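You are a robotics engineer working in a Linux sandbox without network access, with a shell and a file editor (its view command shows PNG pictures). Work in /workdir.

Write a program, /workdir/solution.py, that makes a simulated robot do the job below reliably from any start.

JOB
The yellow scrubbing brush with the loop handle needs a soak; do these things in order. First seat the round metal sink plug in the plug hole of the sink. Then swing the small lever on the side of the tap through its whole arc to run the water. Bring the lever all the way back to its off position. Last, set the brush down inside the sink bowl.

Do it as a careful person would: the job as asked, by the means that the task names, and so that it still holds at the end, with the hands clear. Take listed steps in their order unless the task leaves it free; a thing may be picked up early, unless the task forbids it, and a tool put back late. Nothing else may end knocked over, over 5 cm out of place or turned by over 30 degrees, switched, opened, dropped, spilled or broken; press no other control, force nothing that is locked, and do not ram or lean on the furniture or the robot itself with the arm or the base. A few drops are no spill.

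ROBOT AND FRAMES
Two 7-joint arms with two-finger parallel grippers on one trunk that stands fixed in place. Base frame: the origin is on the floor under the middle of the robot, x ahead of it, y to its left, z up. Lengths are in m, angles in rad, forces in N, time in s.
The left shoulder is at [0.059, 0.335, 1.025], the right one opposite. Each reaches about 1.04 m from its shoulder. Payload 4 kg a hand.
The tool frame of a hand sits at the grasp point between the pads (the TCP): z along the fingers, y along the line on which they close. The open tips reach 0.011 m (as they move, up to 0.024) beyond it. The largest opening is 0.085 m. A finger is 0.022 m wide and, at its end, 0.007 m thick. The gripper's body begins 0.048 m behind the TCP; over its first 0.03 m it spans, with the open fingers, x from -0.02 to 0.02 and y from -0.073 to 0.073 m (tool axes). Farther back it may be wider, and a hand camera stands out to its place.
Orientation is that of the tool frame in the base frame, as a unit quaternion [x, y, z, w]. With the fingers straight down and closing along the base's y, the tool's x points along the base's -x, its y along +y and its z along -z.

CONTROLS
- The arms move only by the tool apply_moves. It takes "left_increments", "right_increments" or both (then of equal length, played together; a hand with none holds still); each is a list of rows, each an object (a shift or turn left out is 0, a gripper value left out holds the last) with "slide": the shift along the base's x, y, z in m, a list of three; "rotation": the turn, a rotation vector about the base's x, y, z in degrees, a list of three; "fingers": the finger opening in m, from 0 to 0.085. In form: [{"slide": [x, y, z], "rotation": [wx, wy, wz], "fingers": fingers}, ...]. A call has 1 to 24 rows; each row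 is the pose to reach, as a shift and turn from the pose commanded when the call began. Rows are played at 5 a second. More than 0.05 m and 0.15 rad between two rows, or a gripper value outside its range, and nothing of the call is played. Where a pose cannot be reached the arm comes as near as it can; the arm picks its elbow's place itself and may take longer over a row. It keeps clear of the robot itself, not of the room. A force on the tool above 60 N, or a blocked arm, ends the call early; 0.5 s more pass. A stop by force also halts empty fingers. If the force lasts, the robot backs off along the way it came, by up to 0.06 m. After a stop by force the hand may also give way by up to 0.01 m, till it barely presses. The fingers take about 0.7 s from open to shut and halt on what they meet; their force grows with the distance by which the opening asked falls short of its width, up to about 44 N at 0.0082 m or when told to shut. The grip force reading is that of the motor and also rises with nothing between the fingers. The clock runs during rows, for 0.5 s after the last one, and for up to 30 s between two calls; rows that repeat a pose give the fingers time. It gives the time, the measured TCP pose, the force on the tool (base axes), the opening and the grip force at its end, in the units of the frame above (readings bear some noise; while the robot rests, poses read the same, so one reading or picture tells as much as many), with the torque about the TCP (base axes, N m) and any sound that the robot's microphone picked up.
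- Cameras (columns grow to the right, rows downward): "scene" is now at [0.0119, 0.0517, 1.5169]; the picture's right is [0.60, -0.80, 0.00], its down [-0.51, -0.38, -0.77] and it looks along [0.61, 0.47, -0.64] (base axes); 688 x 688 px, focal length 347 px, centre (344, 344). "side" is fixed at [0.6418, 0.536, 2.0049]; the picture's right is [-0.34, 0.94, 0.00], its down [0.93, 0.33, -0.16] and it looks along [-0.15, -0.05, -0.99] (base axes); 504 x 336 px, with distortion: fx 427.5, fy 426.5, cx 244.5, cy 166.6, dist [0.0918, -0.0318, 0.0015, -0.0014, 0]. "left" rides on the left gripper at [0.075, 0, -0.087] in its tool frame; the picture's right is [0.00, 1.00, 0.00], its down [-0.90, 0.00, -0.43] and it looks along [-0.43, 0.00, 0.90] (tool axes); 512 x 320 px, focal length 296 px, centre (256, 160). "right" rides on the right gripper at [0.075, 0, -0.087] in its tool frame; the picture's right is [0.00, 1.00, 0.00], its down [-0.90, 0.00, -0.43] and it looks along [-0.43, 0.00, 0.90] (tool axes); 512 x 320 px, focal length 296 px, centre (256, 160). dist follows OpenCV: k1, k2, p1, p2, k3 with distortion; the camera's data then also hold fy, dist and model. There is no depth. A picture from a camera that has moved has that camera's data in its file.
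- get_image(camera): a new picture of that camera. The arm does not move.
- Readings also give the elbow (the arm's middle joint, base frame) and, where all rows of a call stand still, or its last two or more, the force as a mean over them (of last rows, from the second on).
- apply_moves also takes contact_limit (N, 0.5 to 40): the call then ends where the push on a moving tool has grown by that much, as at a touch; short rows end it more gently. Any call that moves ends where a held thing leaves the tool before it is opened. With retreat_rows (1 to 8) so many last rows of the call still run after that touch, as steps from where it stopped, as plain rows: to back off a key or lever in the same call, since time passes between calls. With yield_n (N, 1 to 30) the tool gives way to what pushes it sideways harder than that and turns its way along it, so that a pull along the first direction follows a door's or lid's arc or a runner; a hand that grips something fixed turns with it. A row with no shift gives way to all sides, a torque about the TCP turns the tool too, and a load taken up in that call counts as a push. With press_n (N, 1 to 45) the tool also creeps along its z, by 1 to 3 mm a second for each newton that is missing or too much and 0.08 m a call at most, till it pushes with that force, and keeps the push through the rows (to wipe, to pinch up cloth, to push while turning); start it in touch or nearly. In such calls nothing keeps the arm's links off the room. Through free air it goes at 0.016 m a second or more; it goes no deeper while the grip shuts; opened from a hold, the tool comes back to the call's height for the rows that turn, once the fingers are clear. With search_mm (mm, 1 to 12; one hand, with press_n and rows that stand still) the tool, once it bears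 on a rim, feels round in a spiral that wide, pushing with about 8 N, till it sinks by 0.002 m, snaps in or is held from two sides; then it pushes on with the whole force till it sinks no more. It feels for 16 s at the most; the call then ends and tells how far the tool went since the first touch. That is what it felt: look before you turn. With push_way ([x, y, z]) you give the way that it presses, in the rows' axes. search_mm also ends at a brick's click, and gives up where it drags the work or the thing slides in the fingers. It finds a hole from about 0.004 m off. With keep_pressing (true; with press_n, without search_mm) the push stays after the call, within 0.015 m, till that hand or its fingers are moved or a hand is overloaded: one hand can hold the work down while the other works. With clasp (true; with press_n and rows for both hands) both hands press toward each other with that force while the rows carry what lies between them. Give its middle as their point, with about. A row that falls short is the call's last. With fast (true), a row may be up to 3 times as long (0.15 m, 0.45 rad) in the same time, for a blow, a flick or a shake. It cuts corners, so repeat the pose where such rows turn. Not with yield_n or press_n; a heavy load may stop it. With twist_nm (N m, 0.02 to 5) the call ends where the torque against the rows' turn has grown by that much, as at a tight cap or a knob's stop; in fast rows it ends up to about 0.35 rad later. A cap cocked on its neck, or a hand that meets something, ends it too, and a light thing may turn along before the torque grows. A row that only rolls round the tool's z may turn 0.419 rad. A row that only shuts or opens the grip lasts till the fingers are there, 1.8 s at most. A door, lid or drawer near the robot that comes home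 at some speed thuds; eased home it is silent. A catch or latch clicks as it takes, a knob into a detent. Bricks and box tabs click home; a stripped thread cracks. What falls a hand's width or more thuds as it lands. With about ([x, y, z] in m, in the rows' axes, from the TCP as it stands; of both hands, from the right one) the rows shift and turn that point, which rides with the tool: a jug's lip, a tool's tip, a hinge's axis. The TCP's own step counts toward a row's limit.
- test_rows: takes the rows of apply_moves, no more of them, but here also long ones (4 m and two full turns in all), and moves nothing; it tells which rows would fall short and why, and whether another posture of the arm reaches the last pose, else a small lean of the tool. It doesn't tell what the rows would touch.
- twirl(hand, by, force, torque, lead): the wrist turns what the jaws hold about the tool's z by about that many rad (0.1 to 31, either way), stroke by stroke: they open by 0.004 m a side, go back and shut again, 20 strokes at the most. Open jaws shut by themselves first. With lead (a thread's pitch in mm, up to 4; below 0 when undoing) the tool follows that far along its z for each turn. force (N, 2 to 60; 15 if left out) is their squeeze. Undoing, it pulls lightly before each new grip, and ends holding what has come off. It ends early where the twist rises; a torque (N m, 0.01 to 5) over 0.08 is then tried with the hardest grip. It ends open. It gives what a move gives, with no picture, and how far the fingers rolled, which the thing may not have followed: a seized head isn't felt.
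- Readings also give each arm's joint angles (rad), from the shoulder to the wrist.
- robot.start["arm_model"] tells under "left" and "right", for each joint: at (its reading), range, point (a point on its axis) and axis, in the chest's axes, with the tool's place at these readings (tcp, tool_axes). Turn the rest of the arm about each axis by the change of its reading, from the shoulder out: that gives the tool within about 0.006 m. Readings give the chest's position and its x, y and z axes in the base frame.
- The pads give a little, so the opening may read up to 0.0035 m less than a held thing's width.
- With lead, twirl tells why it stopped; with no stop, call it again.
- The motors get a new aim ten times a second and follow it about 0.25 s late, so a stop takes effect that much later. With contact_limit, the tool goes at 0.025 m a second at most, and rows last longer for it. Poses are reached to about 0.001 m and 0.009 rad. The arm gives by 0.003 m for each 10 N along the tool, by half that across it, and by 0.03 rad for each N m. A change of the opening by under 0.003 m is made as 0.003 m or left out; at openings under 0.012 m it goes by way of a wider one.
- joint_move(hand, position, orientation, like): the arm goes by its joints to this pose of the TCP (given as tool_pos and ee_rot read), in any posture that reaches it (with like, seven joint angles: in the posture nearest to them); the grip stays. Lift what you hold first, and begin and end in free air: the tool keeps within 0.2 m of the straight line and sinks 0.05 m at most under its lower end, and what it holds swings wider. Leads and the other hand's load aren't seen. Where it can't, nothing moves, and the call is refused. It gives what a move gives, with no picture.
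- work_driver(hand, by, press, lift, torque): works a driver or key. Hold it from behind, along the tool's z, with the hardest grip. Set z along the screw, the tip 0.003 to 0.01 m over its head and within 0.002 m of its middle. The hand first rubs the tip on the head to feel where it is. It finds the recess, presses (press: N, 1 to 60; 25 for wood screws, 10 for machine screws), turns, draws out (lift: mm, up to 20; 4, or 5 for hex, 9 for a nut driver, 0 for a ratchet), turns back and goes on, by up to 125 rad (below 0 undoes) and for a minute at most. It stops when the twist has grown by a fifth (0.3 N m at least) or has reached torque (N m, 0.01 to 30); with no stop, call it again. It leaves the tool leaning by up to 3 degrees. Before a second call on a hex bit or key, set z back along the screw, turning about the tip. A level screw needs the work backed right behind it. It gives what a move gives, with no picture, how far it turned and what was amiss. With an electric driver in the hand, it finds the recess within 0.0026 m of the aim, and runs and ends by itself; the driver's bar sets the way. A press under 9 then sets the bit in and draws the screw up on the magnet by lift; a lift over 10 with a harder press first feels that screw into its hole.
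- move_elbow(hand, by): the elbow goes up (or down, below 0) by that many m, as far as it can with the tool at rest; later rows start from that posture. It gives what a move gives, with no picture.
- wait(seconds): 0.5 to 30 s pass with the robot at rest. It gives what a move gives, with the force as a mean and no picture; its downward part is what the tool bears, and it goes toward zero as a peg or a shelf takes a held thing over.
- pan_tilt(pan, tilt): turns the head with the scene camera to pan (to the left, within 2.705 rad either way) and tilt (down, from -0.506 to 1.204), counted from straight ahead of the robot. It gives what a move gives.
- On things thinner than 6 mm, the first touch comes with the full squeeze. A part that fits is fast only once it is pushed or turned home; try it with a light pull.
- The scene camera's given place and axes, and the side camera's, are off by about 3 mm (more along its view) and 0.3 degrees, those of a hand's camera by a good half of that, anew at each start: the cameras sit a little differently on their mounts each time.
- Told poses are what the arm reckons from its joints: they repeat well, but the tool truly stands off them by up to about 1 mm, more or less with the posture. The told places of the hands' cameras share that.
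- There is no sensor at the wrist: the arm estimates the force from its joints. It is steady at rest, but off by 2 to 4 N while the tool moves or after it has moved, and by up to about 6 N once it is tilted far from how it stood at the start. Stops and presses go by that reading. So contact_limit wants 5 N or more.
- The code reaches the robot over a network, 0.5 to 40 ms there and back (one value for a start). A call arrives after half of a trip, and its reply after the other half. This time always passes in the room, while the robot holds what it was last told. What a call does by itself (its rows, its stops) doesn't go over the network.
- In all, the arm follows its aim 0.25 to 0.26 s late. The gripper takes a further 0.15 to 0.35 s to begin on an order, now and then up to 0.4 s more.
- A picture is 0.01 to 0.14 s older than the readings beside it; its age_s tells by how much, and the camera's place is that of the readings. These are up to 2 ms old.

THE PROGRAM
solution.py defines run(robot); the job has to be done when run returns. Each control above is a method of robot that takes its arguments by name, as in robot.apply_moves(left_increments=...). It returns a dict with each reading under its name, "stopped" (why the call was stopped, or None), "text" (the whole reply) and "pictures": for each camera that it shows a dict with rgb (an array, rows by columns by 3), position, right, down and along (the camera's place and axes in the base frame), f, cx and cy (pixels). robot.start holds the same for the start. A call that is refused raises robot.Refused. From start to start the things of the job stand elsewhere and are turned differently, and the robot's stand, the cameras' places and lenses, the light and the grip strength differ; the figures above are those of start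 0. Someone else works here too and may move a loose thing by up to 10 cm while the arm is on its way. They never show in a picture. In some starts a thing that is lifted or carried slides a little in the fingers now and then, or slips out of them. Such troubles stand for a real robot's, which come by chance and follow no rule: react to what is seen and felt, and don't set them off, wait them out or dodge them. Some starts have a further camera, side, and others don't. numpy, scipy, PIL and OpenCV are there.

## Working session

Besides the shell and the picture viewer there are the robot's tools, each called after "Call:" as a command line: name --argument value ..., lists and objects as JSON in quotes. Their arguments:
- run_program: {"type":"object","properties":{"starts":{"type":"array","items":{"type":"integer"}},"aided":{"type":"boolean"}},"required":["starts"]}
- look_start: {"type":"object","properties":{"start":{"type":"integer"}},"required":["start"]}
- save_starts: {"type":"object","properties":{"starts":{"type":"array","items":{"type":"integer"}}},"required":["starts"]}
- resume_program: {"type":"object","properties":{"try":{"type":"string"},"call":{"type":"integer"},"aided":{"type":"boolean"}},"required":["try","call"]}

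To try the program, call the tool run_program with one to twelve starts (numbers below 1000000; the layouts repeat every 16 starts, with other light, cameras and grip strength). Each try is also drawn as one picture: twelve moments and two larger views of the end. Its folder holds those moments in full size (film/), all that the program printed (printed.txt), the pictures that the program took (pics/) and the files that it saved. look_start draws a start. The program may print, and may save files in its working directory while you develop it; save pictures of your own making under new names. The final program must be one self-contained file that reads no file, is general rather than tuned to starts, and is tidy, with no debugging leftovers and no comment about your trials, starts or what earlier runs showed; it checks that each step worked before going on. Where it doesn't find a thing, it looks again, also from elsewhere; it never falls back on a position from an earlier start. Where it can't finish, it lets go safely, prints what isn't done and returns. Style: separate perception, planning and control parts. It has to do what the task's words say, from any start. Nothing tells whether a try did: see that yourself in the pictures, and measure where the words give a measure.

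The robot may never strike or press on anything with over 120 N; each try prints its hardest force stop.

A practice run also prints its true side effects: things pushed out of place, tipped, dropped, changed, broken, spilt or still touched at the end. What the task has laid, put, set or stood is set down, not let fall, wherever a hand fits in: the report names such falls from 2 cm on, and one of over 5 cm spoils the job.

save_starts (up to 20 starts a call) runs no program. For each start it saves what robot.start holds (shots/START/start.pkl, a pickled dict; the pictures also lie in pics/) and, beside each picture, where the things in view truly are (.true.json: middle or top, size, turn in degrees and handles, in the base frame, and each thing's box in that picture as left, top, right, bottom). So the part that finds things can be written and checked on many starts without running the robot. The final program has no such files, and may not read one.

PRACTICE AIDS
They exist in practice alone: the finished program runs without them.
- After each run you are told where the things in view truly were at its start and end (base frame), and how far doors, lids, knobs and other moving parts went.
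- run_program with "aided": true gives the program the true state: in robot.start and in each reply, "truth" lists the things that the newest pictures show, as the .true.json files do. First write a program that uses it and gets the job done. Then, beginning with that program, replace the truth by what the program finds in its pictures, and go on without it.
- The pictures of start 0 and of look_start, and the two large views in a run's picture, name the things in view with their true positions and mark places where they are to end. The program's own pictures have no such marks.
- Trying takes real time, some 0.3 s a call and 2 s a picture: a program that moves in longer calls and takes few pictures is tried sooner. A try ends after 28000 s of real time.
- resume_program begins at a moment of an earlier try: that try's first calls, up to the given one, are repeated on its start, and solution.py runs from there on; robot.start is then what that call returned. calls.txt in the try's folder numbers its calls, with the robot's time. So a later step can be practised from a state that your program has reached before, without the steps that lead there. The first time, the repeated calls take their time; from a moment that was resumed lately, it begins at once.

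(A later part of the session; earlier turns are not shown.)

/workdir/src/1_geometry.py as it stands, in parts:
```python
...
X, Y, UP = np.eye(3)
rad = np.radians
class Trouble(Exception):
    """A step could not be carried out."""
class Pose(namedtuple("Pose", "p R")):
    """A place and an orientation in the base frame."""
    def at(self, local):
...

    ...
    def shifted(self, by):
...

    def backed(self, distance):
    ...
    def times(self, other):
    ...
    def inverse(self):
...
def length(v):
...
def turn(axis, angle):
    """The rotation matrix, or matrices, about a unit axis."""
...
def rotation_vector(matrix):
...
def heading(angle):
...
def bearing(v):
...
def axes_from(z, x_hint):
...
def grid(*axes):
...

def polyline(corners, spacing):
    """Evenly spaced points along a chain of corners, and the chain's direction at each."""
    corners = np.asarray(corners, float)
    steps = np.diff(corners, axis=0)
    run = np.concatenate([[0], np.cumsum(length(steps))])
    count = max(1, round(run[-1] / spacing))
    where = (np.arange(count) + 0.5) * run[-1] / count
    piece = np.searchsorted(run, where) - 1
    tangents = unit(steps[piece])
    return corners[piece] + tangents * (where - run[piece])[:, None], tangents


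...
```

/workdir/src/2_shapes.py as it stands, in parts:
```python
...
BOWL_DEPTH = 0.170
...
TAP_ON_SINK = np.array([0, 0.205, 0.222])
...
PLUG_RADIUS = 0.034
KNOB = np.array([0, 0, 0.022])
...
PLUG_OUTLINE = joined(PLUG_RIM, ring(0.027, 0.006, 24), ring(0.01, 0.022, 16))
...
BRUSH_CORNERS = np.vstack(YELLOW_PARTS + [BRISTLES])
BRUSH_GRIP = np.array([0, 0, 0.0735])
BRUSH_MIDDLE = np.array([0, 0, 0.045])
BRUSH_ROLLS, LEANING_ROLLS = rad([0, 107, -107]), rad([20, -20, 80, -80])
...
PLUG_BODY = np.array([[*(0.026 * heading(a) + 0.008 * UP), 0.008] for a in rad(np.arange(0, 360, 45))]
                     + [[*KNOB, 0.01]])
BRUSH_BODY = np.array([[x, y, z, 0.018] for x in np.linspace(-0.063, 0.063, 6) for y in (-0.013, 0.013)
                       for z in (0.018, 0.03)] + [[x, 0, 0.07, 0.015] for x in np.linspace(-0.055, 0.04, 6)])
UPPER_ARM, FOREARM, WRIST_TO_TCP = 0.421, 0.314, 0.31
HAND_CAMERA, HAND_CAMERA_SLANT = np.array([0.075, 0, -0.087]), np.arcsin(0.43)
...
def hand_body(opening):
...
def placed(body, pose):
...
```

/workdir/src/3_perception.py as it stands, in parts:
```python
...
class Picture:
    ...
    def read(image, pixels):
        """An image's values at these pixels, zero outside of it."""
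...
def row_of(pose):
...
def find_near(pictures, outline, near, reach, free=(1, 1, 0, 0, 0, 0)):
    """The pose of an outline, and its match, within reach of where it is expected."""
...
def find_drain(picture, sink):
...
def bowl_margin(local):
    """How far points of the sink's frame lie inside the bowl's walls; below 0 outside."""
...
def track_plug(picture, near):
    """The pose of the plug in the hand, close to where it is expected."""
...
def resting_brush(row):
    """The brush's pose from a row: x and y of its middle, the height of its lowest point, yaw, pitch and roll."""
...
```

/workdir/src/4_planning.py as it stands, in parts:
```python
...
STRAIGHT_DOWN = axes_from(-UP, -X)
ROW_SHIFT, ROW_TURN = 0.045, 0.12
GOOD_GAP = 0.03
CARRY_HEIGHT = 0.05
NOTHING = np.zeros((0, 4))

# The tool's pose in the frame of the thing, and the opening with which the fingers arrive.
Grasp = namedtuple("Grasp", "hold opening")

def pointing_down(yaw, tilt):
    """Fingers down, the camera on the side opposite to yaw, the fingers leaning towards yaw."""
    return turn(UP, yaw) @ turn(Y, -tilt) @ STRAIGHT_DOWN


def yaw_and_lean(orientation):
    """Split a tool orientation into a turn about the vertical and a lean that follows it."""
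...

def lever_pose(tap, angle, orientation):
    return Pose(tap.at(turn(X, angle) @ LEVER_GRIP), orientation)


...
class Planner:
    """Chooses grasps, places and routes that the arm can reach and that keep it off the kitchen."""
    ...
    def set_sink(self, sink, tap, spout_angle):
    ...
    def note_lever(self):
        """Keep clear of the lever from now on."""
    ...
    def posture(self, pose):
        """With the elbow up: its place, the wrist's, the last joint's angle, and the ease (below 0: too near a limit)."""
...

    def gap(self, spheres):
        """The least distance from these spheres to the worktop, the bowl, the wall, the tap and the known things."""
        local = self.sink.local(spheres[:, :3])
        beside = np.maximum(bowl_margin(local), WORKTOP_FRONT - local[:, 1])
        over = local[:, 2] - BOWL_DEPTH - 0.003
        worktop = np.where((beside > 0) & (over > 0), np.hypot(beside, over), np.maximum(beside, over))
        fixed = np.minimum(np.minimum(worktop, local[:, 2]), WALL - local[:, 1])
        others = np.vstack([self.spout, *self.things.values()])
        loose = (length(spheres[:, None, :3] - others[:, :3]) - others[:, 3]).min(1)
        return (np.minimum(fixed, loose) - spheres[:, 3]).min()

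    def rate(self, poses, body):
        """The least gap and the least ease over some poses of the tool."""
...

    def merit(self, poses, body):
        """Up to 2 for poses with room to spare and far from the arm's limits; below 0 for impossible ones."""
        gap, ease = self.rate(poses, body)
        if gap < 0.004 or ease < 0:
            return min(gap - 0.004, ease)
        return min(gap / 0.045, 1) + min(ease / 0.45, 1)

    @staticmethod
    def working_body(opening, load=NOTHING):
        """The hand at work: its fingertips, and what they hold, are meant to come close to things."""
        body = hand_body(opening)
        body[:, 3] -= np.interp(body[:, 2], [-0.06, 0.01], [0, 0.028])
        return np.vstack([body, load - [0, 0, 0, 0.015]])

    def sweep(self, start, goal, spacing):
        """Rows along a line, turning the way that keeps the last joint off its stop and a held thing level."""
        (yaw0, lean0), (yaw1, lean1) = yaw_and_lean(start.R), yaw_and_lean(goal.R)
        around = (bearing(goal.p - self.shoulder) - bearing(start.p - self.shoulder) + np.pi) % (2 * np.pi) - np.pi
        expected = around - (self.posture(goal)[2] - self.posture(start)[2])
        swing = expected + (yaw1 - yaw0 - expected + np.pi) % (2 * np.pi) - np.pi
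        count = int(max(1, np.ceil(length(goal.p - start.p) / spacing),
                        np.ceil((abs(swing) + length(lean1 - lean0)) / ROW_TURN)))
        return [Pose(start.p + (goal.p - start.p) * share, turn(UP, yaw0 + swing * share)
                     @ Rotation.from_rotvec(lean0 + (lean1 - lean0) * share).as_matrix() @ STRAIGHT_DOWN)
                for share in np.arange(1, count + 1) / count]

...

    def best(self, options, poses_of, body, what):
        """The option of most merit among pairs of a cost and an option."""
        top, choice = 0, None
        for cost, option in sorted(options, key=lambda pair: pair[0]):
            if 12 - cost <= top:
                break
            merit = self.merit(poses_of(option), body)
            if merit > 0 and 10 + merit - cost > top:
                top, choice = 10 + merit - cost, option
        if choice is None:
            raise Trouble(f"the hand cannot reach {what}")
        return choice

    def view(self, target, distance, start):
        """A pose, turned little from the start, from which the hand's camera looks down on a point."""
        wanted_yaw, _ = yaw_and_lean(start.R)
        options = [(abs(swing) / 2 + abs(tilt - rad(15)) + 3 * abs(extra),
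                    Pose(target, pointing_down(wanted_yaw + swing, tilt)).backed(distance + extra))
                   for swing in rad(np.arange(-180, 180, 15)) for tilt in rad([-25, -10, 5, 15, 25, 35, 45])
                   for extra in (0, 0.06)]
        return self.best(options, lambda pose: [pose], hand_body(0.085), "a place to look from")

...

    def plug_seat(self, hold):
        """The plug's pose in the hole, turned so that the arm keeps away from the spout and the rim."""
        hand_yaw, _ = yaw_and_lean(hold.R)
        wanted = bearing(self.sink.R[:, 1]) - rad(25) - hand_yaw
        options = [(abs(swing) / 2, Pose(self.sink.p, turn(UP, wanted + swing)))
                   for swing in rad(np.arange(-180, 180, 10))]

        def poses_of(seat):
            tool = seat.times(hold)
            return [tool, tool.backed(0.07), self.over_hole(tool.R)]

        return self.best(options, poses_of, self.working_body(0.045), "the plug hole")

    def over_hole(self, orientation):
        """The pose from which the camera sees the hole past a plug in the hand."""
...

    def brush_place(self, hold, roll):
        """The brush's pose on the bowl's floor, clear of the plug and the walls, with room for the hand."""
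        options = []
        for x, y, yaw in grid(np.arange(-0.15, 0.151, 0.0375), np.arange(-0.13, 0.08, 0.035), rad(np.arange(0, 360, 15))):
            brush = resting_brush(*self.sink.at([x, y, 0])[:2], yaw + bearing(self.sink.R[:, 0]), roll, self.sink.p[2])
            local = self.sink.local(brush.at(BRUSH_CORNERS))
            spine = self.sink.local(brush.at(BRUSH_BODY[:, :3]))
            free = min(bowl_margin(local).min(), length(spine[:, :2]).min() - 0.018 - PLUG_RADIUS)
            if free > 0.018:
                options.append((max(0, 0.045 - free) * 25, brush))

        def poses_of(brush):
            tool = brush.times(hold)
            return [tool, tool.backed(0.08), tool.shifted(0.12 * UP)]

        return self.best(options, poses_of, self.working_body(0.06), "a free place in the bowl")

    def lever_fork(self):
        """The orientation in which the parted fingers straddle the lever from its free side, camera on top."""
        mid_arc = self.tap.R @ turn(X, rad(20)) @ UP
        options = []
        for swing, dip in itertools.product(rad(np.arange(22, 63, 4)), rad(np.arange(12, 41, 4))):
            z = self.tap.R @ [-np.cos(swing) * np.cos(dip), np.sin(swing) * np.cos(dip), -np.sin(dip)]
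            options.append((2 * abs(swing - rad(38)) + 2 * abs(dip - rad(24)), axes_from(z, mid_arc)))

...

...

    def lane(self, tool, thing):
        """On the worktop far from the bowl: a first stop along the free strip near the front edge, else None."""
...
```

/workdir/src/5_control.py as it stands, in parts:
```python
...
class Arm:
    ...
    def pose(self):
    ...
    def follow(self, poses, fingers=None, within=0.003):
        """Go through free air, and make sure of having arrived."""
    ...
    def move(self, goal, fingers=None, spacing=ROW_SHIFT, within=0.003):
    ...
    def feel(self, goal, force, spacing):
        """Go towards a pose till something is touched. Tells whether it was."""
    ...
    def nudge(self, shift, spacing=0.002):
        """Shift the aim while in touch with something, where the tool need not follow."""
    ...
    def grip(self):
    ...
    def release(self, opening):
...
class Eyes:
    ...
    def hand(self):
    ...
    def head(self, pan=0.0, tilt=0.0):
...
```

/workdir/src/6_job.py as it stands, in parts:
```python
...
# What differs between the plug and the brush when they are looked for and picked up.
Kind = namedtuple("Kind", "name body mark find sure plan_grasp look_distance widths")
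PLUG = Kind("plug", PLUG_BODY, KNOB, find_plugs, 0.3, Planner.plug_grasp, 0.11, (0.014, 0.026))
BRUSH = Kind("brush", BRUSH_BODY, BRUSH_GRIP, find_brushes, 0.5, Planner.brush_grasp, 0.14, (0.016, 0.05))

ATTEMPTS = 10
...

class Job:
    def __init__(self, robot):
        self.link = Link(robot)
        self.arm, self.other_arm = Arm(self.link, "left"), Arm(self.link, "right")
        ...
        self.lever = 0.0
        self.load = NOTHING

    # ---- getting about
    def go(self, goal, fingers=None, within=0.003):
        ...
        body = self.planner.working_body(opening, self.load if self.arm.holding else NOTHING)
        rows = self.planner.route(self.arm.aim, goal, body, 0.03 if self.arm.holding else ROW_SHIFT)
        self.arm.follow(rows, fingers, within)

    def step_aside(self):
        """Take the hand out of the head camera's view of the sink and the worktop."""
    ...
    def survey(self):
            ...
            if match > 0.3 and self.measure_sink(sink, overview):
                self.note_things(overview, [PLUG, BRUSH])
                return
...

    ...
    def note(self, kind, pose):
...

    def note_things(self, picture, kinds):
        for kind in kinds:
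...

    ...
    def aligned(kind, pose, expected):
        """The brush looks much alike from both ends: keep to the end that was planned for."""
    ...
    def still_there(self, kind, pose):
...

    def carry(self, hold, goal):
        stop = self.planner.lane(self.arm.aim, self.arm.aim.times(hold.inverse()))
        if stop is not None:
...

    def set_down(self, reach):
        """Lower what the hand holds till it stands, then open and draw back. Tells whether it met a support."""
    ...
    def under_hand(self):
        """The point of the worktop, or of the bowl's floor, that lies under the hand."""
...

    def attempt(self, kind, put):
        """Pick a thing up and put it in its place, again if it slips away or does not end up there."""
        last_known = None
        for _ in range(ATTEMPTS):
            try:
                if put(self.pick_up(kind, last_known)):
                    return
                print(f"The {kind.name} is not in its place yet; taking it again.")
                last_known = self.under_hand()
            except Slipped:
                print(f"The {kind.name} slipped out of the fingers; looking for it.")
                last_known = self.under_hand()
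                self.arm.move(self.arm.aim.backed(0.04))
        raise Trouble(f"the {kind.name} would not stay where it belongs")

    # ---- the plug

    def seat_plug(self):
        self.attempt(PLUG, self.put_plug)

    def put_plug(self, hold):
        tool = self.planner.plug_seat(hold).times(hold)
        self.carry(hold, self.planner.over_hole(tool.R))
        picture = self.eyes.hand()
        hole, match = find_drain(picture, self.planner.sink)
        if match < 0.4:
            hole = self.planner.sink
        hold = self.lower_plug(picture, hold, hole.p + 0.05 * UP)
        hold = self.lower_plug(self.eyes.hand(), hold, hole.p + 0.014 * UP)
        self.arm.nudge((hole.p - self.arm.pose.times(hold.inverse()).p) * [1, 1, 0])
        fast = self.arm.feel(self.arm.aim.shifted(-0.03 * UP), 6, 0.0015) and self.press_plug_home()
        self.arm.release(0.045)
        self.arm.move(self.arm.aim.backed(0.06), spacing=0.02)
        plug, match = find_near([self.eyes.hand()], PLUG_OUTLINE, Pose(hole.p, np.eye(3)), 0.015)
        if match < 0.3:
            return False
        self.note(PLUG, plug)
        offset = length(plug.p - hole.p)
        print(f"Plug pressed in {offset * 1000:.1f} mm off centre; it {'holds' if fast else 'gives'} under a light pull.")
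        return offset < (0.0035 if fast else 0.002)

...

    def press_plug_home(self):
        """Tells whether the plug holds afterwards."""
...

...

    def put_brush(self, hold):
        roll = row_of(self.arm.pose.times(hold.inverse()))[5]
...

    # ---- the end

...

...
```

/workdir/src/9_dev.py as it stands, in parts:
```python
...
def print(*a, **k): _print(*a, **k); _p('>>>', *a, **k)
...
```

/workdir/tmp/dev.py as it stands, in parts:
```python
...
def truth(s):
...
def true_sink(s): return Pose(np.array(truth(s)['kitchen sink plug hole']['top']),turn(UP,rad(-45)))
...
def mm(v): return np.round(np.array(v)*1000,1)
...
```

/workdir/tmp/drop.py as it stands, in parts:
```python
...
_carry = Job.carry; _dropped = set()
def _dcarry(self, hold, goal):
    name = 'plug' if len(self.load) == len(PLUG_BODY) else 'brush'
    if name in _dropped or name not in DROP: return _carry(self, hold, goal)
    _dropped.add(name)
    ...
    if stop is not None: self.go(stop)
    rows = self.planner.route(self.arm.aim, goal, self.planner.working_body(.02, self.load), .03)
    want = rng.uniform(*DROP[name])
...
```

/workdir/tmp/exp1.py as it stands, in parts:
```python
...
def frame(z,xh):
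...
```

```bash
cd /workdir && python3 - <<'E'
p='src/4_planning.py'; s=open(p).read()
a=s.index("    def sweep("); b=s.index("    def best(")
s=s[:a]+'''    def sweep(self, start, goal, loaded):
        """Rows along a line, turning the way that keeps the last joint off its stop and a load level."""
        (yaw0, lean0), (yaw1, lean1) = yaw_and_lean(start.R), yaw_and_lean(goal.R)
        around = (bearing(goal.p - self.shoulder) - bearing(start.p - self.shoulder) + np.pi) % (2 * np.pi) - np.pi
        expected = around - (self.posture(goal)[2] - self.posture(start)[2])
        swing = expected + (yaw1 - yaw0 - expected + np.pi) % (2 * np.pi) - np.pi
        with_lean, after_lean = (swing, 0) if loaded else (0, swing)
        lean1 = turn(UP, after_lean) @ lean1
        count = int(max(1, np.ceil(length(goal.p - start.p) / (LOADED_ROW_SHIFT if loaded else ROW_SHIFT)),
                        np.ceil((abs(swing) + length(lean1 - lean0)) / ROW_TURN)))
        return [Pose(start.p + (goal.p - start.p) * share,
                     turn(UP, yaw0 + with_lean * share) @ Rotation.from_rotvec(lean0 + (lean1 - lean0) * share).as_matrix()
                     @ turn(UP, after_lean * share) @ STRAIGHT_DOWN)
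                for share in np.arange(1, count + 1) / count]

    def detours(self, start, goal):
        """Lists of stops between two poses: none, then ever higher up and farther from the wall."""
        yield []
        top = max(start.p[2], goal.p[2])
        for rise, pull in sorted(itertools.product((0, 0.04, 0.09, 0.15, 0.22), (0, 0.05, 0.11, 0.18)), key=sum):
            first, last = (pose.shifted((top + rise - pose.p[2]) * UP) for pose in (start, goal))
            back = -pull * self.sink.R[:, 1]
            yield [first.shifted(back), last.shifted(back)]
            if pull:
                yield [first, last.shifted(back)]
                yield [first.shifted(back), last]
        for height, radius in itertools.product((0.07, 0.12, 0.18), (0.36, 0.28)):
            ends = [pose.shifted(max(0, self.sink.p[2] + BOWL_DEPTH + height - pose.p[2]) * UP) for pose in (start, goal)]
            drawn_in = [Pose(self.shoulder + radius * heading(bearing(pose.p - self.shoulder)) + 0.44 * UP, pose.R)
                        .backed(-WRIST_TO_TCP) for pose in ends]
            yield ends[:1] + drawn_in + ends[1:]

    def route(self, start, goal, body, loaded):
        """Rows from one pose to another by the first way that is clear, else by the least tight one."""
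        gap_wanted, ease_wanted = np.minimum(self.rate([start, goal], body), (GOOD_GAP, 0.05)) - [0.004, 0.05]
        least_gap, fallback = min(0, gap_wanted), None
        for detour in self.detours(start, goal):
            stops = [start] + detour + [goal]
            rows = [row for a, b in zip(stops, stops[1:]) if length(a.p - b.p) + np.abs(a.R - b.R).max() > 1e-6
                    for row in self.sweep(a, b, loaded)] or [goal]
            gap, ease = self.rate(rows, body)
            if gap >= gap_wanted and ease >= ease_wanted:
                return rows
            if gap > least_gap and ease > ease_wanted - 0.15:
                least_gap, fallback = gap, rows
        if fallback is None:
            raise Trouble("no clear route")
        return fallback

'''+s[b:]
s=s.replace("ROW_SHIFT, ROW_TURN = 0.045, 0.12","ROW_SHIFT, LOADED_ROW_SHIFT, ROW_TURN = 0.045, 0.03, 0.12")
a=s.index("    def view("); b=s.index("    def plug_seat(")
s=s[:a]+'''    def view(self, target, start):
        """A pose, turned little from the start, from which the hand's camera looks down on a point."""
        wanted_yaw, _ = yaw_and_lean(start.R)
        options = [(abs(swing) / 2 + abs(tilt) + 3 * abs(extra),
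                    looking(Pose(target, pointing_down(wanted_yaw + swing, tilt)), 0.22 + extra))
                   for swing in rad(np.arange(-180, 180, 15)) for tilt in rad(np.arange(-30, 46, 15))
                   for extra in (0, 0.06)]
        return self.best(options, lambda pose: [pose], hand_body(0.085), "a place to look from")

    def plug_grasp(self, plug, start):
        """By the knob, leaning about the line on which the fingers close."""
        wanted = bearing(plug.p - self.shoulder) - rad(35)
        options = []
        for swing, tilt in itertools.product(rad(np.arange(-180, 180, 15)), rad([15, 22, 8, 0, -8, -15, -22])):
            tool = Pose(plug.at(KNOB), pointing_down(wanted + swing, tilt)).backed(0.0155)
            options.append((abs(swing) / 3 + 2 * abs(tilt - rad(15)) + self.wrist_turn(start, tool) / 20, tool))
        tool = self.best(options, grasp_poses, self.working_body(PLUG_OPENING), "the plug")
        return Grasp(plug.inverse().times(tool), PLUG_OPENING)

    def brush_grasp(self, brush, start):
        """By the handle's bar; a brush on its side by the upper edge of its plate and bristles."""
        standing = brush.R[2, 2] > 0.7
        upper = np.sign(brush.R[2, 1])
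        point, inward = (BRUSH_GRIP, -UP) if standing else (np.array([0, 0.02 * upper, 0.0185]), -upper * Y)
        rolls = rad(np.arange(-32, 33, 8)) if standing else rad([-10, 0, 10])
        options = []
        for pitch, roll, nose in itertools.product(rad(np.arange(-40, 41, 8)), rolls, (1, -1)):
            orientation = turn(X, roll) @ turn(Y if standing else UP, pitch) @ axes_from(inward, nose * X)
            tool = brush.times(Pose(point, orientation).backed(0.006 if standing else 0.012))
            options.append((0.6 * abs(pitch) + 1.3 * abs(roll) + self.wrist_turn(start, tool) / 20, tool))
        opening = 0.06 if standing else 0.07
        tool = self.best(options, grasp_poses, self.working_body(opening), "the brush")
        return Grasp(brush.inverse().times(tool), opening)

'''+s[b:]
s=s.replace('''    def gap(self, spheres):''','''    def wrist_turn(self, start, goal):
        return abs(self.posture(goal)[2] - self.posture(start)[2])

    def gap(self, spheres):''')
s=s.replace('''def lever_pose(''','''def looking(tool, distance):
    """Backed off from a pose so that its place lies in the middle of the hand camera's picture."""
    return Pose(tool.at([0.8 * (distance - HAND_CAMERA[2]) * HAND_CAMERA_SLANT - HAND_CAMERA[0] + 0.02, 0, -distance]), tool.R)


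def grasp_poses(tool):
    return [tool, tool.backed(NEAR_LOOK), looking(tool, FAR_LOOK), tool.shifted(CARRY_HEIGHT * UP)]


def lever_pose(''',1)
s=s.replace("CARRY_HEIGHT = 0.05\n","CARRY_HEIGHT = 0.05\nFAR_LOOK, NEAR_LOOK = 0.125, 0.055\nPLUG_OPENING = 0.045\n")
s=s.replace('''self.working_body(0.045), "the plug hole")''','''self.working_body(PLUG_OPENING), "the plug hole")''')
a=s.index("    def brush_place("); b=s.index("    def lever_fork(")
s=s[:a]+'''    def brush_place(self, hold, start):
        """The brush's pose on the bowl's floor, clear of the plug and the walls, with room for the hand."""
        roll = BRUSH_ROLLS[np.argmin(np.abs(BRUSH_ROLLS - row_of(start.times(hold.inverse()))[5]))]
        options = []
        for x, y, yaw in grid(np.arange(-0.15, 0.151, 0.0375), np.arange(-0.13, 0.08, 0.035), rad(np.arange(0, 360, 15))):
            brush = resting_brush(np.array([*self.sink.at([x, y, 0]), yaw + bearing(self.sink.R[:, 0]), 0, roll]))
            local = self.sink.local(brush.at(BRUSH_CORNERS))
            spine = self.sink.local(brush.at(BRUSH_BODY[:, :3]))
            free = min(bowl_margin(local).min(), length(spine[:, :2]).min() - 0.018 - PLUG_RADIUS)
            if free > 0.018:
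                options.append((max(0, 0.045 - free) * 25 + self.wrist_turn(start, brush.times(hold)) / 10, brush))

        def poses_of(brush):
            tool = brush.times(hold)
            return [tool, tool.backed(0.08), tool.shifted(0.12 * UP)]

        return self.best(options, poses_of, self.working_body(0.06), "a free place in the bowl")

'''+s[b:]
s=s.replace('''    return Pose(tool.at([0.8 * (distance - HAND_CAMERA[2]) * HAND_CAMERA_SLANT - HAND_CAMERA[0] + 0.02, 0, -distance]), tool.R)''','''    aside = (distance - HAND_CAMERA[2]) * np.tan(HAND_CAMERA_SLANT) - HAND_CAMERA[0]
    return Pose(tool.at([aside, 0, -distance]), tool.R)''')
open(p,'w').write(s)
E
cat > tmp/mc.py <<'E'
exec(open('/workdir/tmp/dev.py').read())
import collections
def planner(s):
    P=Planner(np.array([.059,.335,1.025])); sink=true_sink(s); P.set_sink(sink,Pose(sink.at(TAP_ON_SINK),sink.R),rad(20)); return P
seed=int(sys.argv[1]); N=int(sys.argv[2]); rng=np.random.default_rng(seed)
stats=collections.Counter(); worst=[]
def go(P,a,b,op,load=None,tag=''):
    body=P.working_body(op,NOTHING if load is None else load)
    t=time.time()
    try: rows=P.route(a,b,body,load is not None)
    except Trouble: raise Trouble('route '+tag)
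    prev=a
    for r in rows:
        assert length(r.p-prev.p)<.05 and length(rotation_vector(r.R@prev.R.T))<.15; prev=r
    assert length(rotation_vector(rows[-1].R@b.R.T))<1e-6
    g,e=P.rate(rows,body); worst.append((round(g,3),round(e,2),len(rows),round(time.time()-t,1),tag)); return b
def aside(P):
    o=bearing(P.sink.p-P.shoulder)+rad(30); return Pose(P.shoulder+.33*heading(o)+.2*UP,pointing_down(o-rad(40),0))
for n in range(N):
    P=planner(rng.choice([0,0,3])); S=P.sink
    inb=rng.random()<.3
    def spot(m,inb):
        while True:
            l=np.array([rng.uniform(-.21,.21),rng.uniform(-.2,.14),0]) if inb else np.array([rng.uniform(.23,.85),rng.uniform(-.31,-.02),BOWL_DEPTH])
            if (inb and bowl_margin(l)>m) or not inb: return l
    kind=rng.choice(['plug','brush','brush'])
    try:
        if kind=='plug':
            l=spot(.036,inb)
            if not inb: l[0]=rng.uniform(.25,.65); l[1]=rng.uniform(-.31,.1)
            obj=Pose(S.at(l),np.eye(3)); body=PLUG_BODY; desc=f'plug {mm(l)}'
            cur=Pose(S.at([.12,-.15,.36]),pointing_down(bearing(S.R[:,1])+rad(-20),rad(15)))
        else:
            roll=rng.choice(BRUSH_ROLLS,p=[.6,.2,.2])
            while True:
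                l=spot(.03,inb); yaw=rng.uniform(-np.pi,np.pi); obj=resting_brush(np.array([*S.at(l),yaw,0,roll]))
                if not inb or bowl_margin(S.local(obj.at(BRUSH_CORNERS))).min()>0: break
            body=BRUSH_BODY; desc=f'brush {mm(l)} yaw{np.degrees(yaw):.0f} roll{np.degrees(roll):.0f}'
            P.things['plug']=placed(PLUG_BODY,S); cur=lever_pose(P.tap,rad(10),P.lever_fork()).backed(.08); P.note_lever()
        if inb or rng.random()<.3: cur=go(P,cur,P.view(obj.p,cur),.085,tag='view')
        g=(P.plug_grasp if kind=='plug' else P.brush_grasp)(obj,cur); tool=obj.times(g.hold)
        P.things[kind]=placed(body,obj); cur=go(P,cur,looking(tool,FAR_LOOK),.085,tag='look'); P.things.pop(kind)
        cur=tool.shifted(.05*UP); load=placed(body,g.hold.inverse())
        goal=P.over_hole(P.plug_seat(g.hold).times(g.hold).R) if kind=='plug' else P.brush_place(g.hold,cur).times(g.hold).shifted(.04*UP)
        stop=P.lane(cur,cur.times(g.hold.inverse()))
        if stop is not None: cur=go(P,cur,stop,.026,load,'lane')
        cur=go(P,cur,goal,.026,load,'carry '+kind)
        cur=go(P,cur.backed(.02),aside(P),.085,tag='aside')
        stats[kind,'bowl' if inb else 'top','ok']+=1
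    except Trouble as t:
        stats[kind,'bowl' if inb else 'top','fail']+=1; print(desc,'->',t,flush=True)
print(dict(stats)); print('gap',sorted(worst)[:6]); print('ease',sorted(worst,key=lambda w:w[1])[:6]); print('rows',sorted(worst,key=lambda w:-w[2])[:4]); print('time',sorted(worst,key=lambda w:-w[3])[:3])
E
time (python3 tmp/mc.py 0 150 > tmp/o1.txt &  python3 tmp/mc.py 1 150 > tmp/o2.txt; wait); cat tmp/o1.txt tmp/o2.txt | sed 's/np.float64//g'
```

```text
brush [-112.4   72.6    0. ] yaw152 roll107 -> the hand cannot reach the brush
brush [530.4 -20.1 170. ] yaw99 roll107 -> the hand cannot reach the brush
brush [844.8 -43.4 170. ] yaw-76 roll0 -> the hand cannot reach the brush
plug [604.5  51.8 170. ] -> the hand cannot reach the plug
brush [747.  -88.4 170. ] yaw-92 roll-107 -> the hand cannot reach the brush
brush [-110.7   96.     0. ] yaw-54 roll-107 -> the hand cannot reach the brush
brush [511.7 -35.  170. ] yaw-68 roll-107 -> the hand cannot reach the brush
{(np.str_('brush'), 'bowl', 'ok'): 30, (np.str_('brush'), 'top', 'ok'): 71, (np.str_('plug'), 'top', 'ok'): 29, (np.str_('brush'), 'bowl', 'fail'): 2, (np.str_('plug'), 'bowl', 'ok'): 13, (np.str_('brush'), 'top', 'fail'): 4, (np.str_('plug'), 'top', 'fail'): 1}
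gap [((0.004), (0.07), 54, 0.1, 'look'), ((0.011), (-0.12), 41, 0.7, 'carry brush'), ((0.012), (-0.05), 68, 0.8, 'carry plug'), ((0.017), (0.04), 48, 0.0, 'aside'), ((0.021), (0.54), 13, 0.0, 'carry brush'), ((0.021), (0.64), 25, 0.0, 'look')]
ease [((0.033), (-0.31), 40, 0.8, 'carry brush'), ((0.063), (-0.16), 8, 0.0, 'lane'), ((0.03), (-0.12), 24, 0.0, 'carry brush'), ((0.011), (-0.12), 41, 0.7, 'carry brush'), ((0.062), (-0.09), 9, 0.0, 'lane'), ((0.012), (-0.05), 68, 0.8, 'carry plug')]
rows [((0.012), (-0.05), 68, 0.8, 'carry plug'), ((0.038), (0.04), 64, 0.9, 'aside'), ((0.03), (0.21), 61, 0.4, 'carry plug'), ((0.004), (0.07), 54, 0.1, 'look')]
time [((0.038), (0.04), 64, 0.9, 'aside'), ((0.012), (-0.05), 68, 0.8, 'carry plug'), ((0.033), (-0.31), 40, 0.8, 'carry brush')]
plug [645.3   0.9 170. ] -> the hand cannot reach the plug
brush [ 684.1 -135.5  170. ] yaw-76 roll-107 -> the hand cannot reach the brush
brush [72.1 87.3  0. ] yaw158 roll0 -> route carry brush
brush [129.1  67.5   0. ] yaw150 roll-107 -> route carry brush
plug [612.3  60.6 170. ] -> the hand cannot reach the plug
brush [796.3 -28.1 170. ] yaw76 roll0 -> the hand cannot reach the brush
plug [585.   88.5 170. ] -> the hand cannot reach the plug
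{(np.str_('brush'), 'top', 'ok'): 68, (np.str_('plug'), 'top', 'ok'): 34, (np.str_('brush'), 'bowl', 'ok'): 23, (np.str_('plug'), 'bowl', 'ok'): 18, (np.str_('plug'), 'top', 'fail'): 3, (np.str_('brush'), 'top', 'fail'): 2, (np.str_('brush'), 'bowl', 'fail'): 2}
gap [((0.013), (0.48), 16, 0.0, 'look'), ((0.018), (0.08), 45, 0.0, 'carry plug'), ((0.019), (0.67), 22, 0.1, 'look'), ((0.021), (0.62), 5, 0.0, 'carry plug'), ((0.021), (0.73), 4, 0.0, 'carry brush'), ((0.022), (0.06), 49, 0.5, 'carry brush')]
ease [((0.062), (-0.22), 8, 0.0, 'lane'), ((0.03), (-0.16), 26, 0.0, 'carry brush'), ((0.122), (-0.02), 9, 0.0, 'look'), ((0.047), (0.01), 42, 0.0, 'carry brush'), ((0.126), (0.01), 11, 0.0, 'look'), ((0.027), (0.01), 37, 0.4, 'carry brush')]
rows [((0.119), (0.08), 55, 0.0, 'view'), ((0.051), (0.04), 53, 0.0, 'aside'), ((0.126), (0.08), 53, 0.0, 'view'), ((0.134), (0.1), 53, 0.0, 'view')]
time [((0.043), (0.04), 27, 0.5, 'aside'), ((0.022), (0.06), 49, 0.5, 'carry brush'), ((0.027), (0.08), 38, 0.5, 'carry brush')]
real	0m53.708s
user	1m42.293s
sys	0m0.102s
```

```bash
cd /workdir && cat > tmp/t16.py <<'E'
exec(open('/workdir/tmp/dev.py').read())
for s in range(16):
    T=truth(s); S=true_sink(s)
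    print(s,*[f"{k[:6]} {mm(S.local(T[k]['centre'])[:2]).round()} {T[k].get('yaw')+45 if k!='plug' else ''}" for k in ('plug','scrubbing brush','sponge') if k in T], [k for k in T if k not in ('plug','scrubbing brush','sponge') and 'sink' not in k and 'tap' not in k])
E
python3 tmp/t16.py; grep -n "find_brushes" runs/009_start9/dev.txt | cut -c1-200 | head -12
```

```text
13:    find_brushes others [0.76, 0.63, 0.62, 0.62]    = find_brushes [0.5593, 0.1882, 0.9101] ypr[134.8, 0.0, 0.0] m=0.77 ERR [-2.7, -0.8, 0.1] yaw 135.0 tilt 0 (0.3s)
16:    find_brushes others [0.75, 0.58, 0.54, 0.54]    = find_brushes [0.5551, 0.1874, 0.9101] ypr[129.2, 0.0, 0.0] m=0.75 ERR [-6.9, -1.6, 0.1] yaw 135.0 tilt 0 (0.4s)
21:    find_brushes others [0.91, 0.91, 0.87, 0.72]    = find_brushes [0.5338, 0.1736, 0.9101] ypr[-80.9, 0.0, 0.0] m=0.92 ERR [-28.2, -15.4, 0.1] yaw 135.0 tilt 0 (0.5s)
41:    find_brushes others [0.91, 0.84, 0.79, 0.71]    = find_brushes [0.5602, 0.1911, 0.9101] ypr[137.7, 0.0, 0.0] m=0.98 ERR [-1.8, 2.1, 0.1] yaw 135.0 tilt 0 (0.4s)
46:    find_brushes others [0.6, 0.6, 0.6, 0.58]    = find_brushes [0.5287, 0.1667, 0.95] ypr[108.6, 0.0, 108.0] m=0.63 ERR [4.5, -9.5, -14.9] yaw 135.0 tilt 0 (0.3s)
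76:    find_brushes others [0.65, 0.65, 0.64, 0.58]    = find_brushes [0.5605, 0.1899, 0.9101] ypr[135.7, 0.0, 0.0] m=0.77 ERR [-1.5, 0.9, 0.1] yaw 135.0 tilt 0 (0.4s)
80:    find_brushes others [0.95, 0.77, 0.77, 0.53]    = find_brushes [0.563, 0.1863, 0.9101] ypr[134.8, 0.0, 0.0] m=0.95 ERR [1.0, -2.7, 0.1] yaw 135.0 tilt 0 (0.3s)
83:    find_brushes others [0.93, 0.71, 0.71, 0.67]    = find_brushes [0.6372, 0.143, 0.9101] ypr[134.0, 0.0, 0.0] m=0.93 ERR [-1.8, -1.0, 0.1] yaw 135.0 tilt 0 (0.4s)
86:    find_brushes others [0.95, 0.77, 0.77, 0.52]    = find_brushes [0.6397, 0.1421, 0.9101] ypr[134.8, 0.0, 0.0] m=0.95 ERR [0.7, -1.9, 0.1] yaw 135.0 tilt 0 (0.4s)
89:    find_brushes others [0.95, 0.94, 0.78, 0.52]    = find_brushes [0.6396, 0.1415, 0.9101] ypr[134.8, 0.0, 0.0] m=0.95 ERR [0.6, -2.5, 0.1] yaw 135.0 tilt 0 (0.4s)
100:    find_brushes others [0.63, 0.63, 0.47, 0.37]    = find_brushes [0.5727, 0.2469, 0.95] ypr[134.2, 0.0, 108.0] m=0.65 ERR [3.3, 6.8, -10.9] yaw 133.0 tilt 78 (0.4s)
104:    find_brushes others [0.57, 0.52, 0.5, 0.5]    = find_brushes [0.5993, 0.2682, 0.9101] ypr[147.7, 0.0, 0.0] m=0.59 ERR [1.3, 0.2, 4.1] yaw 133.0 tilt 78 (0.3s)Traceback (most recent call last):
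  File "/workdir/tmp/t16.py", line 4, in <module>
    print(s,*[f"{k[:6]} {mm(S.local(T[k]['centre'])[:2]).round()} {T[k].get('yaw')+45 if k!='plug' else ''}" for k in ('plug','scrubbing brush','sponge') if k in T], [k for k in T if k not in ('plug','scrubbing brush','sponge') and 'sink' not in k and 'tap' not in k])
                                                                   ~~~~~~~~~~~~~~~^~~
TypeError: unsupported operand type(s) for +: 'NoneType' and 'int'
```

```bash
cd /workdir && sed -i "s/T\[k\].get('yaw')+45/(T[k].get('yaw') or 0)+45/" tmp/t16.py && python3 tmp/t16.py
```

```text
0 plug [ 351. -120.]  scrubb [ 656. -257.] 30.0 sponge [ 523. -139.] 45 []
1 plug [ 378. -313.]  scrubb [ 549. -279.] -25.0 sponge [ 558. -155.] 45 []
2 plug [ 320. -223.]  scrubb [ 482. -281.] -59.0 []
3 plug [ 327. -132.]  scrubb [ 520. -270.] 24.0 sponge [ 521. -111.] 45 []
4 plug [ 413. -126.]  scrubb [ 380. -287.] -21.0 sponge [ 523. -122.] 45 []
5 plug [369. -81.]  scrubb [ 378. -305.] 162.0 sponge [ 522. -110.] 45 []
6 plug [ 316. -187.]  scrubb [ 586. -288.] 3.0 sponge [ 523. -187.] 45 []
7 plug [ 359. -194.]  scrubb [ 583. -272.] 184.0 sponge [ 483. -155.] 45 []
8 plug [431.  -6.]  scrubb [ 667. -242.] 140.0 sponge [ 523. -118.] 45 []
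9 plug [ 381. -166.]  scrubb [ 524. -292.] 180.0 sponge [ 522. -184.] 45 []
10 plug [ 369. -140.]  scrubb [ 679. -260.] -102.0 sponge [ 486. -155.] 45 []
11 plug [ 411. -241.]  scrubb [ 706. -174.] 68.0 sponge [ 523. -118.] 45 []
12 plug [ 332. -282.]  scrubb [ 541. -316.] 3.0 sponge [ 561. -155.] 45 []
13 plug [ 409. -264.]  scrubb [ 653. -274.] -35.0 []
14 plug [ 325. -124.]  scrubb [ 700. -287.] 195.0 sponge [ 549. -155.] 45 []
15 plug [397. -58.]  scrubb [ 528. -315.] 1.0 sponge [ 522. -184.] 45 []
```

```bash
cd /workdir && python3 - <<'E'
p='src/4_planning.py'; s=open(p).read()
s=s.replace('''        rolls = rad(np.arange(-32, 33, 8)) if standing else rad([-10, 0, 10])
        options = []
        for pitch, roll, nose in itertools.product(rad(np.arange(-40, 41, 8)), rolls, (1, -1)):
''','''        options = []
        for pitch, roll, nose in grid(rad(np.arange(-40, 41, 8)), rad(np.arange(-32, 33, 8)), (1, -1)):
''').replace("0.6 * abs(pitch) + 1.3 * abs(roll) + self","0.6 * abs(pitch) + (1.3 if standing else 2.5) * abs(roll) + self")
s=s.replace("self.wrist_turn(start, brush.times(hold)) / 10","self.wrist_turn(start, brush.times(hold)) / 6")
open(p,'w').write(s)

p='src/6_job.py'; s=open(p).read()
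s=s.replace('''Kind = namedtuple("Kind", "name body mark find sure plan_grasp look_distance widths")
PLUG = Kind("plug", PLUG_BODY, KNOB, find_plugs, 0.3, Planner.plug_grasp, 0.11, (0.014, 0.026))
BRUSH = Kind("brush", BRUSH_BODY, BRUSH_GRIP, find_brushes, 0.5, Planner.brush_grasp, 0.14, (0.016, 0.05))
''','''Kind = namedtuple("Kind", "name body mark find sure plan_grasp widths")
PLUG = Kind("plug", PLUG_BODY, KNOB, find_plugs, 0.3, Planner.plug_grasp, (0.014, 0.026))
BRUSH = Kind("brush", BRUSH_BODY, BRUSH_GRIP, find_brushes, 0.55, Planner.brush_grasp, (0.016, 0.05))
''')
s=s.replace('''

class Job:''','''

class Lost(Trouble):
    """A thing is nowhere to be seen."""


class Job:''')
s=s.replace("        self.load = NOTHING\n","        self.hold = self.load = None\n")
s=s.replace('''        rows = self.planner.route(self.arm.aim, goal, body, 0.03 if self.arm.holding else ROW_SHIFT)
        self.arm.follow(rows, fingers, within)''','''        self.arm.follow(self.planner.route(self.arm.aim, goal, body, self.arm.holding), fingers, within)''')
s=s.replace("self.note_things(overview, [PLUG, BRUSH])","self.note_things(overview)")
a=s.index("    def note_things("); b=s.index("    @staticmethod\n    def aligned")
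s=s[:a]+'''    def note_things(self, overview):
        for kind in (PLUG, BRUSH):
            pose = self.pick_out(kind, overview)
            if pose is not None:
                self.note(kind, pose)

    def pick_out(self, kind, picture):
        fits = kind.find(picture, self.planner.sink)
        return fits[0][0] if fits and fits[0][1] > kind.sure else None

    def likely_places(self, kind, last_known):
        """Where a thing last was, then where the head's camera seems to show it, then everywhere in turn."""
        sink = self.planner.sink
        if last_known is not None:
            yield last_known
        for pan, tilt in ((0, 0), (-0.35, 0.1)):
            self.step_aside()
            guesses = [pose.p for pose, match in kind.find(self.eyes.head(pan, tilt), sink) if match > 0.6 * kind.sure]
            yield from distinct(guesses, 0.06)[:2]
        yield from sink.at(grid((-0.1, 0.1), (-0.11, 0.05), [0.0]))
        yield from sink.at(grid((0.33, 0.53, 0.73, -0.36), (-0.24, -0.08, 0.1), [BOWL_DEPTH]))

    def search(self, kind, last_known):
        """Look for a thing with the hand's camera; a doubtful sighting gets a second look from straight over it."""
        for target in self.likely_places(kind, last_known):
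            for _ in range(2):
                try:
                    self.go(self.planner.view(target, self.arm.aim), fingers=0.085)
                except OutOfReach:
                    break
                fits = kind.find(self.eyes.hand(), self.planner.sink)
                if not fits or fits[0][1] < 0.6 * kind.sure:
                    break
                if fits[0][1] > kind.sure:
                    return fits[0][0]
                target = fits[0][0].p
        raise Lost(f"the {kind.name} was not found")

    # ---- picking up

    def pick_up(self, kind, last_known):
        """Take a thing and lift it. The hold is then the tool's pose in the thing's frame."""
        pose = self.seen_at.pop(kind.name, None)
        for _ in range(ATTEMPTS):
            self.planner.things.pop(kind.name, None)
            if pose is None:
                pose = self.search(kind, last_known)
            last_known = pose.p
            grasp = kind.plan_grasp(self.planner, pose, self.arm.aim)
            pose, arrived = self.approach(kind, pose, grasp)
            if not arrived:
                continue
            self.arm.grip()
            if kind.widths[0] < self.arm.opening < kind.widths[1]:
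                self.hold = pose.inverse().times(self.arm.pose)
                self.load = placed(kind.body, self.hold.inverse())
                self.arm.move(self.arm.aim.shifted(CARRY_HEIGHT * UP), spacing=0.015)
                return
            self.arm.release(grasp.opening)
            self.arm.move(self.arm.aim.backed(0.06))
            pose = None
        raise Trouble(f"the {kind.name} could not be picked up")

    def approach(self, kind, pose, grasp):
        """Bring the open fingers around a thing, looking at it anew on the way. Gives its pose and whether they are there."""
        self.planner.things[kind.name] = placed(kind.body, pose)
        self.go(looking(pose.times(grasp.hold), FAR_LOOK), fingers=0.085)
        self.planner.things.pop(kind.name)
        for tolerance in (0.035, 0.008):
            expected, pose = pose, self.pick_out(kind, self.eyes.hand())
            if pose is None:
                return None, False
            pose = self.aligned(kind, pose, expected)
            if length(pose.at(kind.mark) - expected.at(kind.mark)) > tolerance \\
                    or length(rotation_vector(pose.R @ expected.R.T)) > 0.1 + 6 * tolerance:
                return pose, False
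            self.arm.move(pose.times(grasp.hold).backed(NEAR_LOOK), fingers=grasp.opening, within=0.0015)
        touched = self.arm.feel(pose.times(grasp.hold), 8, 0.005)
        if not touched and self.still_there(kind, pose):
            return pose, True
        self.arm.move(self.arm.aim.backed(0.06))
        return None, False

'''+s[b:]
s=s.replace('''    def carry(self, hold, goal):
        stop = self.planner.lane(self.arm.aim, self.arm.aim.times(hold.inverse()))''','''    def held(self):
        """The pose of the thing in the hand."""
        return self.arm.pose.times(self.hold.inverse())

    def carry(self, goal):
        stop = self.planner.lane(self.arm.aim, self.held())''')
a=s.index("    def attempt("); b=s.index("    def press_plug_home")
s=s[:a]+'''    def attempt(self, kind, put):
        """Pick a thing up and put it in its place; again if it slips away, is in trouble or does not end up there."""
        last_known = None
        for _ in range(ATTEMPTS):
            try:
                if last_known is not None:
                    self.arm.move(self.arm.aim.backed(0.03), spacing=0.015)
                if not self.arm.holding:
                    self.pick_up(kind, last_known)
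                put()
                return
            except Lost:
                raise
            except Trouble as trouble:
                print(f"Trying the {kind.name} again: {trouble}.")
                last_known = self.under_hand()
        raise Trouble(f"the {kind.name} could not be brought to its place")

    # ---- the plug

    def seat_plug(self):
        self.attempt(PLUG, self.put_plug)

    def put_plug(self):
        self.carry(self.planner.over_hole(self.planner.plug_seat(self.hold).times(self.hold).R))
        picture = self.eyes.hand()
        hole, match = find_drain(picture, self.planner.sink)
        if match < 0.4:
            hole = self.planner.sink
        self.lower_plug(picture, hole.p + 0.05 * UP)
        self.lower_plug(self.eyes.hand(), hole.p + 0.014 * UP)
        self.arm.nudge((hole.p - self.held().p) * [1, 1, 0])
        fast = self.arm.feel(self.arm.aim.shifted(-0.03 * UP), 6, 0.0015) and self.press_plug_home()
        self.arm.release(PLUG_OPENING)
        self.arm.move(self.arm.aim.backed(0.06), spacing=0.02)
        plug, match = find_near([self.eyes.hand()], PLUG_OUTLINE, Pose(hole.p, np.eye(3)), 0.015)
        if match < 0.3:
            raise Trouble("it is not over the hole")
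        self.note(PLUG, plug)
        offset = length(plug.p - hole.p)
        print(f"The plug is pressed in {offset * 1000:.1f} mm off centre; it {'holds' if fast else 'gives'} under a light pull.")
        if offset > (0.0035 if fast else 0.002):
            raise Trouble("it does not sit true")

    def lower_plug(self, picture, goal):
        """See how the plug sits in the fingers and bring it to a point."""
        plug, match = track_plug(picture, self.held())
        if match > 0.3:
            self.hold = plug.inverse().times(self.arm.pose)
        self.arm.move(self.arm.pose.shifted(goal - self.held().p), spacing=0.02, within=0.0015)

'''+s[b:]
a=s.index("    def put_brush("); b=s.index("    # ---- the end")
s=s[:a]+'''    def put_brush(self):
        place = self.planner.brush_place(self.hold, self.arm.aim)
        self.carry(place.times(self.hold).shifted(0.04 * UP))
        if not self.set_down(0.06):
            raise Trouble("it met no support")
        brush = self.pick_out(BRUSH, self.eyes.hand())
        if brush is None:
            brush = self.search(BRUSH, place.p)
        self.note(BRUSH, brush)
        local = self.planner.sink.local(brush.at(BRUSH_MIDDLE))
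        if bowl_margin(local) < 0 or local[2] > BOWL_DEPTH / 2:
            raise Trouble("it is not in the bowl")
        print("The brush rests in the bowl.")

'''+s[b:]
open(p,'w').write(s)

p='src/1_geometry.py'; s=open(p).read()
s=s.replace('''def polyline(''','''def distinct(places, apart):
    """Those of the places that lie apart from all the ones before them."""
    return [place for i, place in enumerate(places) if all(length(place - other) > apart for other in places[:i])]


def polyline(''')
open(p,'w').write(s)
p='src/4_planning.py'; s=open(p).read()
s=s.replace('''def pointing_down(''','''class OutOfReach(Trouble):
    """No pose or route was found for the arm."""


def pointing_down(''',1).replace('raise Trouble("no clear route")','raise OutOfReach("there is no clear route")').replace('raise Trouble(f"the hand cannot reach','raise OutOfReach(f"the hand cannot reach')
open(p,'w').write(s)
p='tmp/drop.py'; s=open(p).read()
s=s.replace("def _dcarry(self, hold, goal):","def _dcarry(self, goal):\n    hold = self.hold").replace("_carry(self, hold, goal)","_carry(self, goal)").replace("self.load), .03)","self.load), True)")
open(p,'w').write(s)
E
sed -i 's/l\[0\]=rng.uniform(.25,.65)/l[0]=rng.uniform(.25,.54)/; s/rng.uniform(.23,.85),rng.uniform(-.31,-.02)/rng.uniform(.23,.8),rng.uniform(-.31,-.08)/' tmp/mc.py
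time (python3 tmp/mc.py 0 250 > tmp/o1.txt &  python3 tmp/mc.py 1 250 > tmp/o2.txt; wait); cat tmp/o1.txt tmp/o2.txt | sed 's/np.float64//g; s/np.str_//g'
```

```text
{(('brush'), 'bowl', 'ok'): 48, (('brush'), 'top', 'ok'): 117, (('plug'), 'top', 'ok'): 57, (('plug'), 'bowl', 'ok'): 28}
gap [((0.004), (0.07), 54, 0.1, 'look'), ((0.005), (0.71), 4, 0.0, 'carry plug'), ((0.005), (0.8), 4, 0.0, 'carry plug'), ((0.005), (0.8), 5, 0.0, 'carry plug'), ((0.008), (0.68), 12, 0.0, 'look'), ((0.011), (0.57), 4, 0.0, 'look')]
ease [((0.012), (-0.05), 68, 0.8, 'carry plug'), ((0.124), (0.01), 5, 0.0, 'look'), ((0.129), (0.01), 11, 0.0, 'look'), ((0.136), (0.02), 13, 0.0, 'look'), ((0.096), (0.02), 9, 0.0, 'look'), ((0.104), (0.02), 11, 0.0, 'look')]
rows [((0.012), (-0.05), 68, 0.8, 'carry plug'), ((0.033), (0.24), 56, 0.5, 'carry plug'), ((0.004), (0.07), 54, 0.1, 'look'), ((0.132), (0.09), 53, 0.0, 'view')]
time [((0.012), (-0.05), 68, 0.8, 'carry plug'), ((0.046), (0.04), 40, 0.5, 'aside'), ((0.043), (0.03), 29, 0.5, 'aside')]
brush [129.1  67.5   0. ] yaw150 roll-107 -> route carry brush
brush [ 758.  -197.3  170. ] yaw73 roll107 -> the hand cannot reach the brush
plug [-61.8 -78.9   0. ] -> the hand cannot reach the plug hole
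{(('brush'), 'top', 'ok'): 112, (('plug'), 'top', 'ok'): 59, (('brush'), 'bowl', 'ok'): 50, (('plug'), 'bowl', 'ok'): 26, (('brush'), 'bowl', 'fail'): 1, (('brush'), 'top', 'fail'): 1, (('plug'), 'bowl', 'fail'): 1}
gap [((0.005), (0.71), 5, 0.0, 'carry plug'), ((0.011), (0.55), 18, 0.0, 'carry brush'), ((0.016), (0.19), 13, 0.0, 'carry brush'), ((0.017), (0.79), 14, 0.0, 'look'), ((0.018), (0.08), 45, 0.0, 'carry plug'), ((0.019), (0.67), 22, 0.1, 'look')]
ease [((0.062), (-0.04), 10, 0.0, 'lane'), ((0.104), (-0.01), 9, 0.0, 'look'), ((0.101), (-0.01), 8, 0.0, 'look'), ((0.034), (0.0), 56, 0.0, 'aside'), ((0.027), (0.01), 37, 0.3, 'carry brush'), ((0.062), (0.01), 10, 0.0, 'lane')]
rows [((0.028), (0.01), 57, 0.7, 'carry brush'), ((0.034), (0.0), 56, 0.0, 'aside'), ((0.134), (0.1), 53, 0.0, 'view'), ((0.132), (0.26), 53, 0.0, 'view')]
time [((0.024), (0.39), 27, 0.7, 'carry brush'), ((0.028), (0.01), 57, 0.7, 'carry brush'), ((0.043), (0.04), 27, 0.5, 'aside')]
real	1m24.072s
user	2m46.366s
sys	0m0.114s
```

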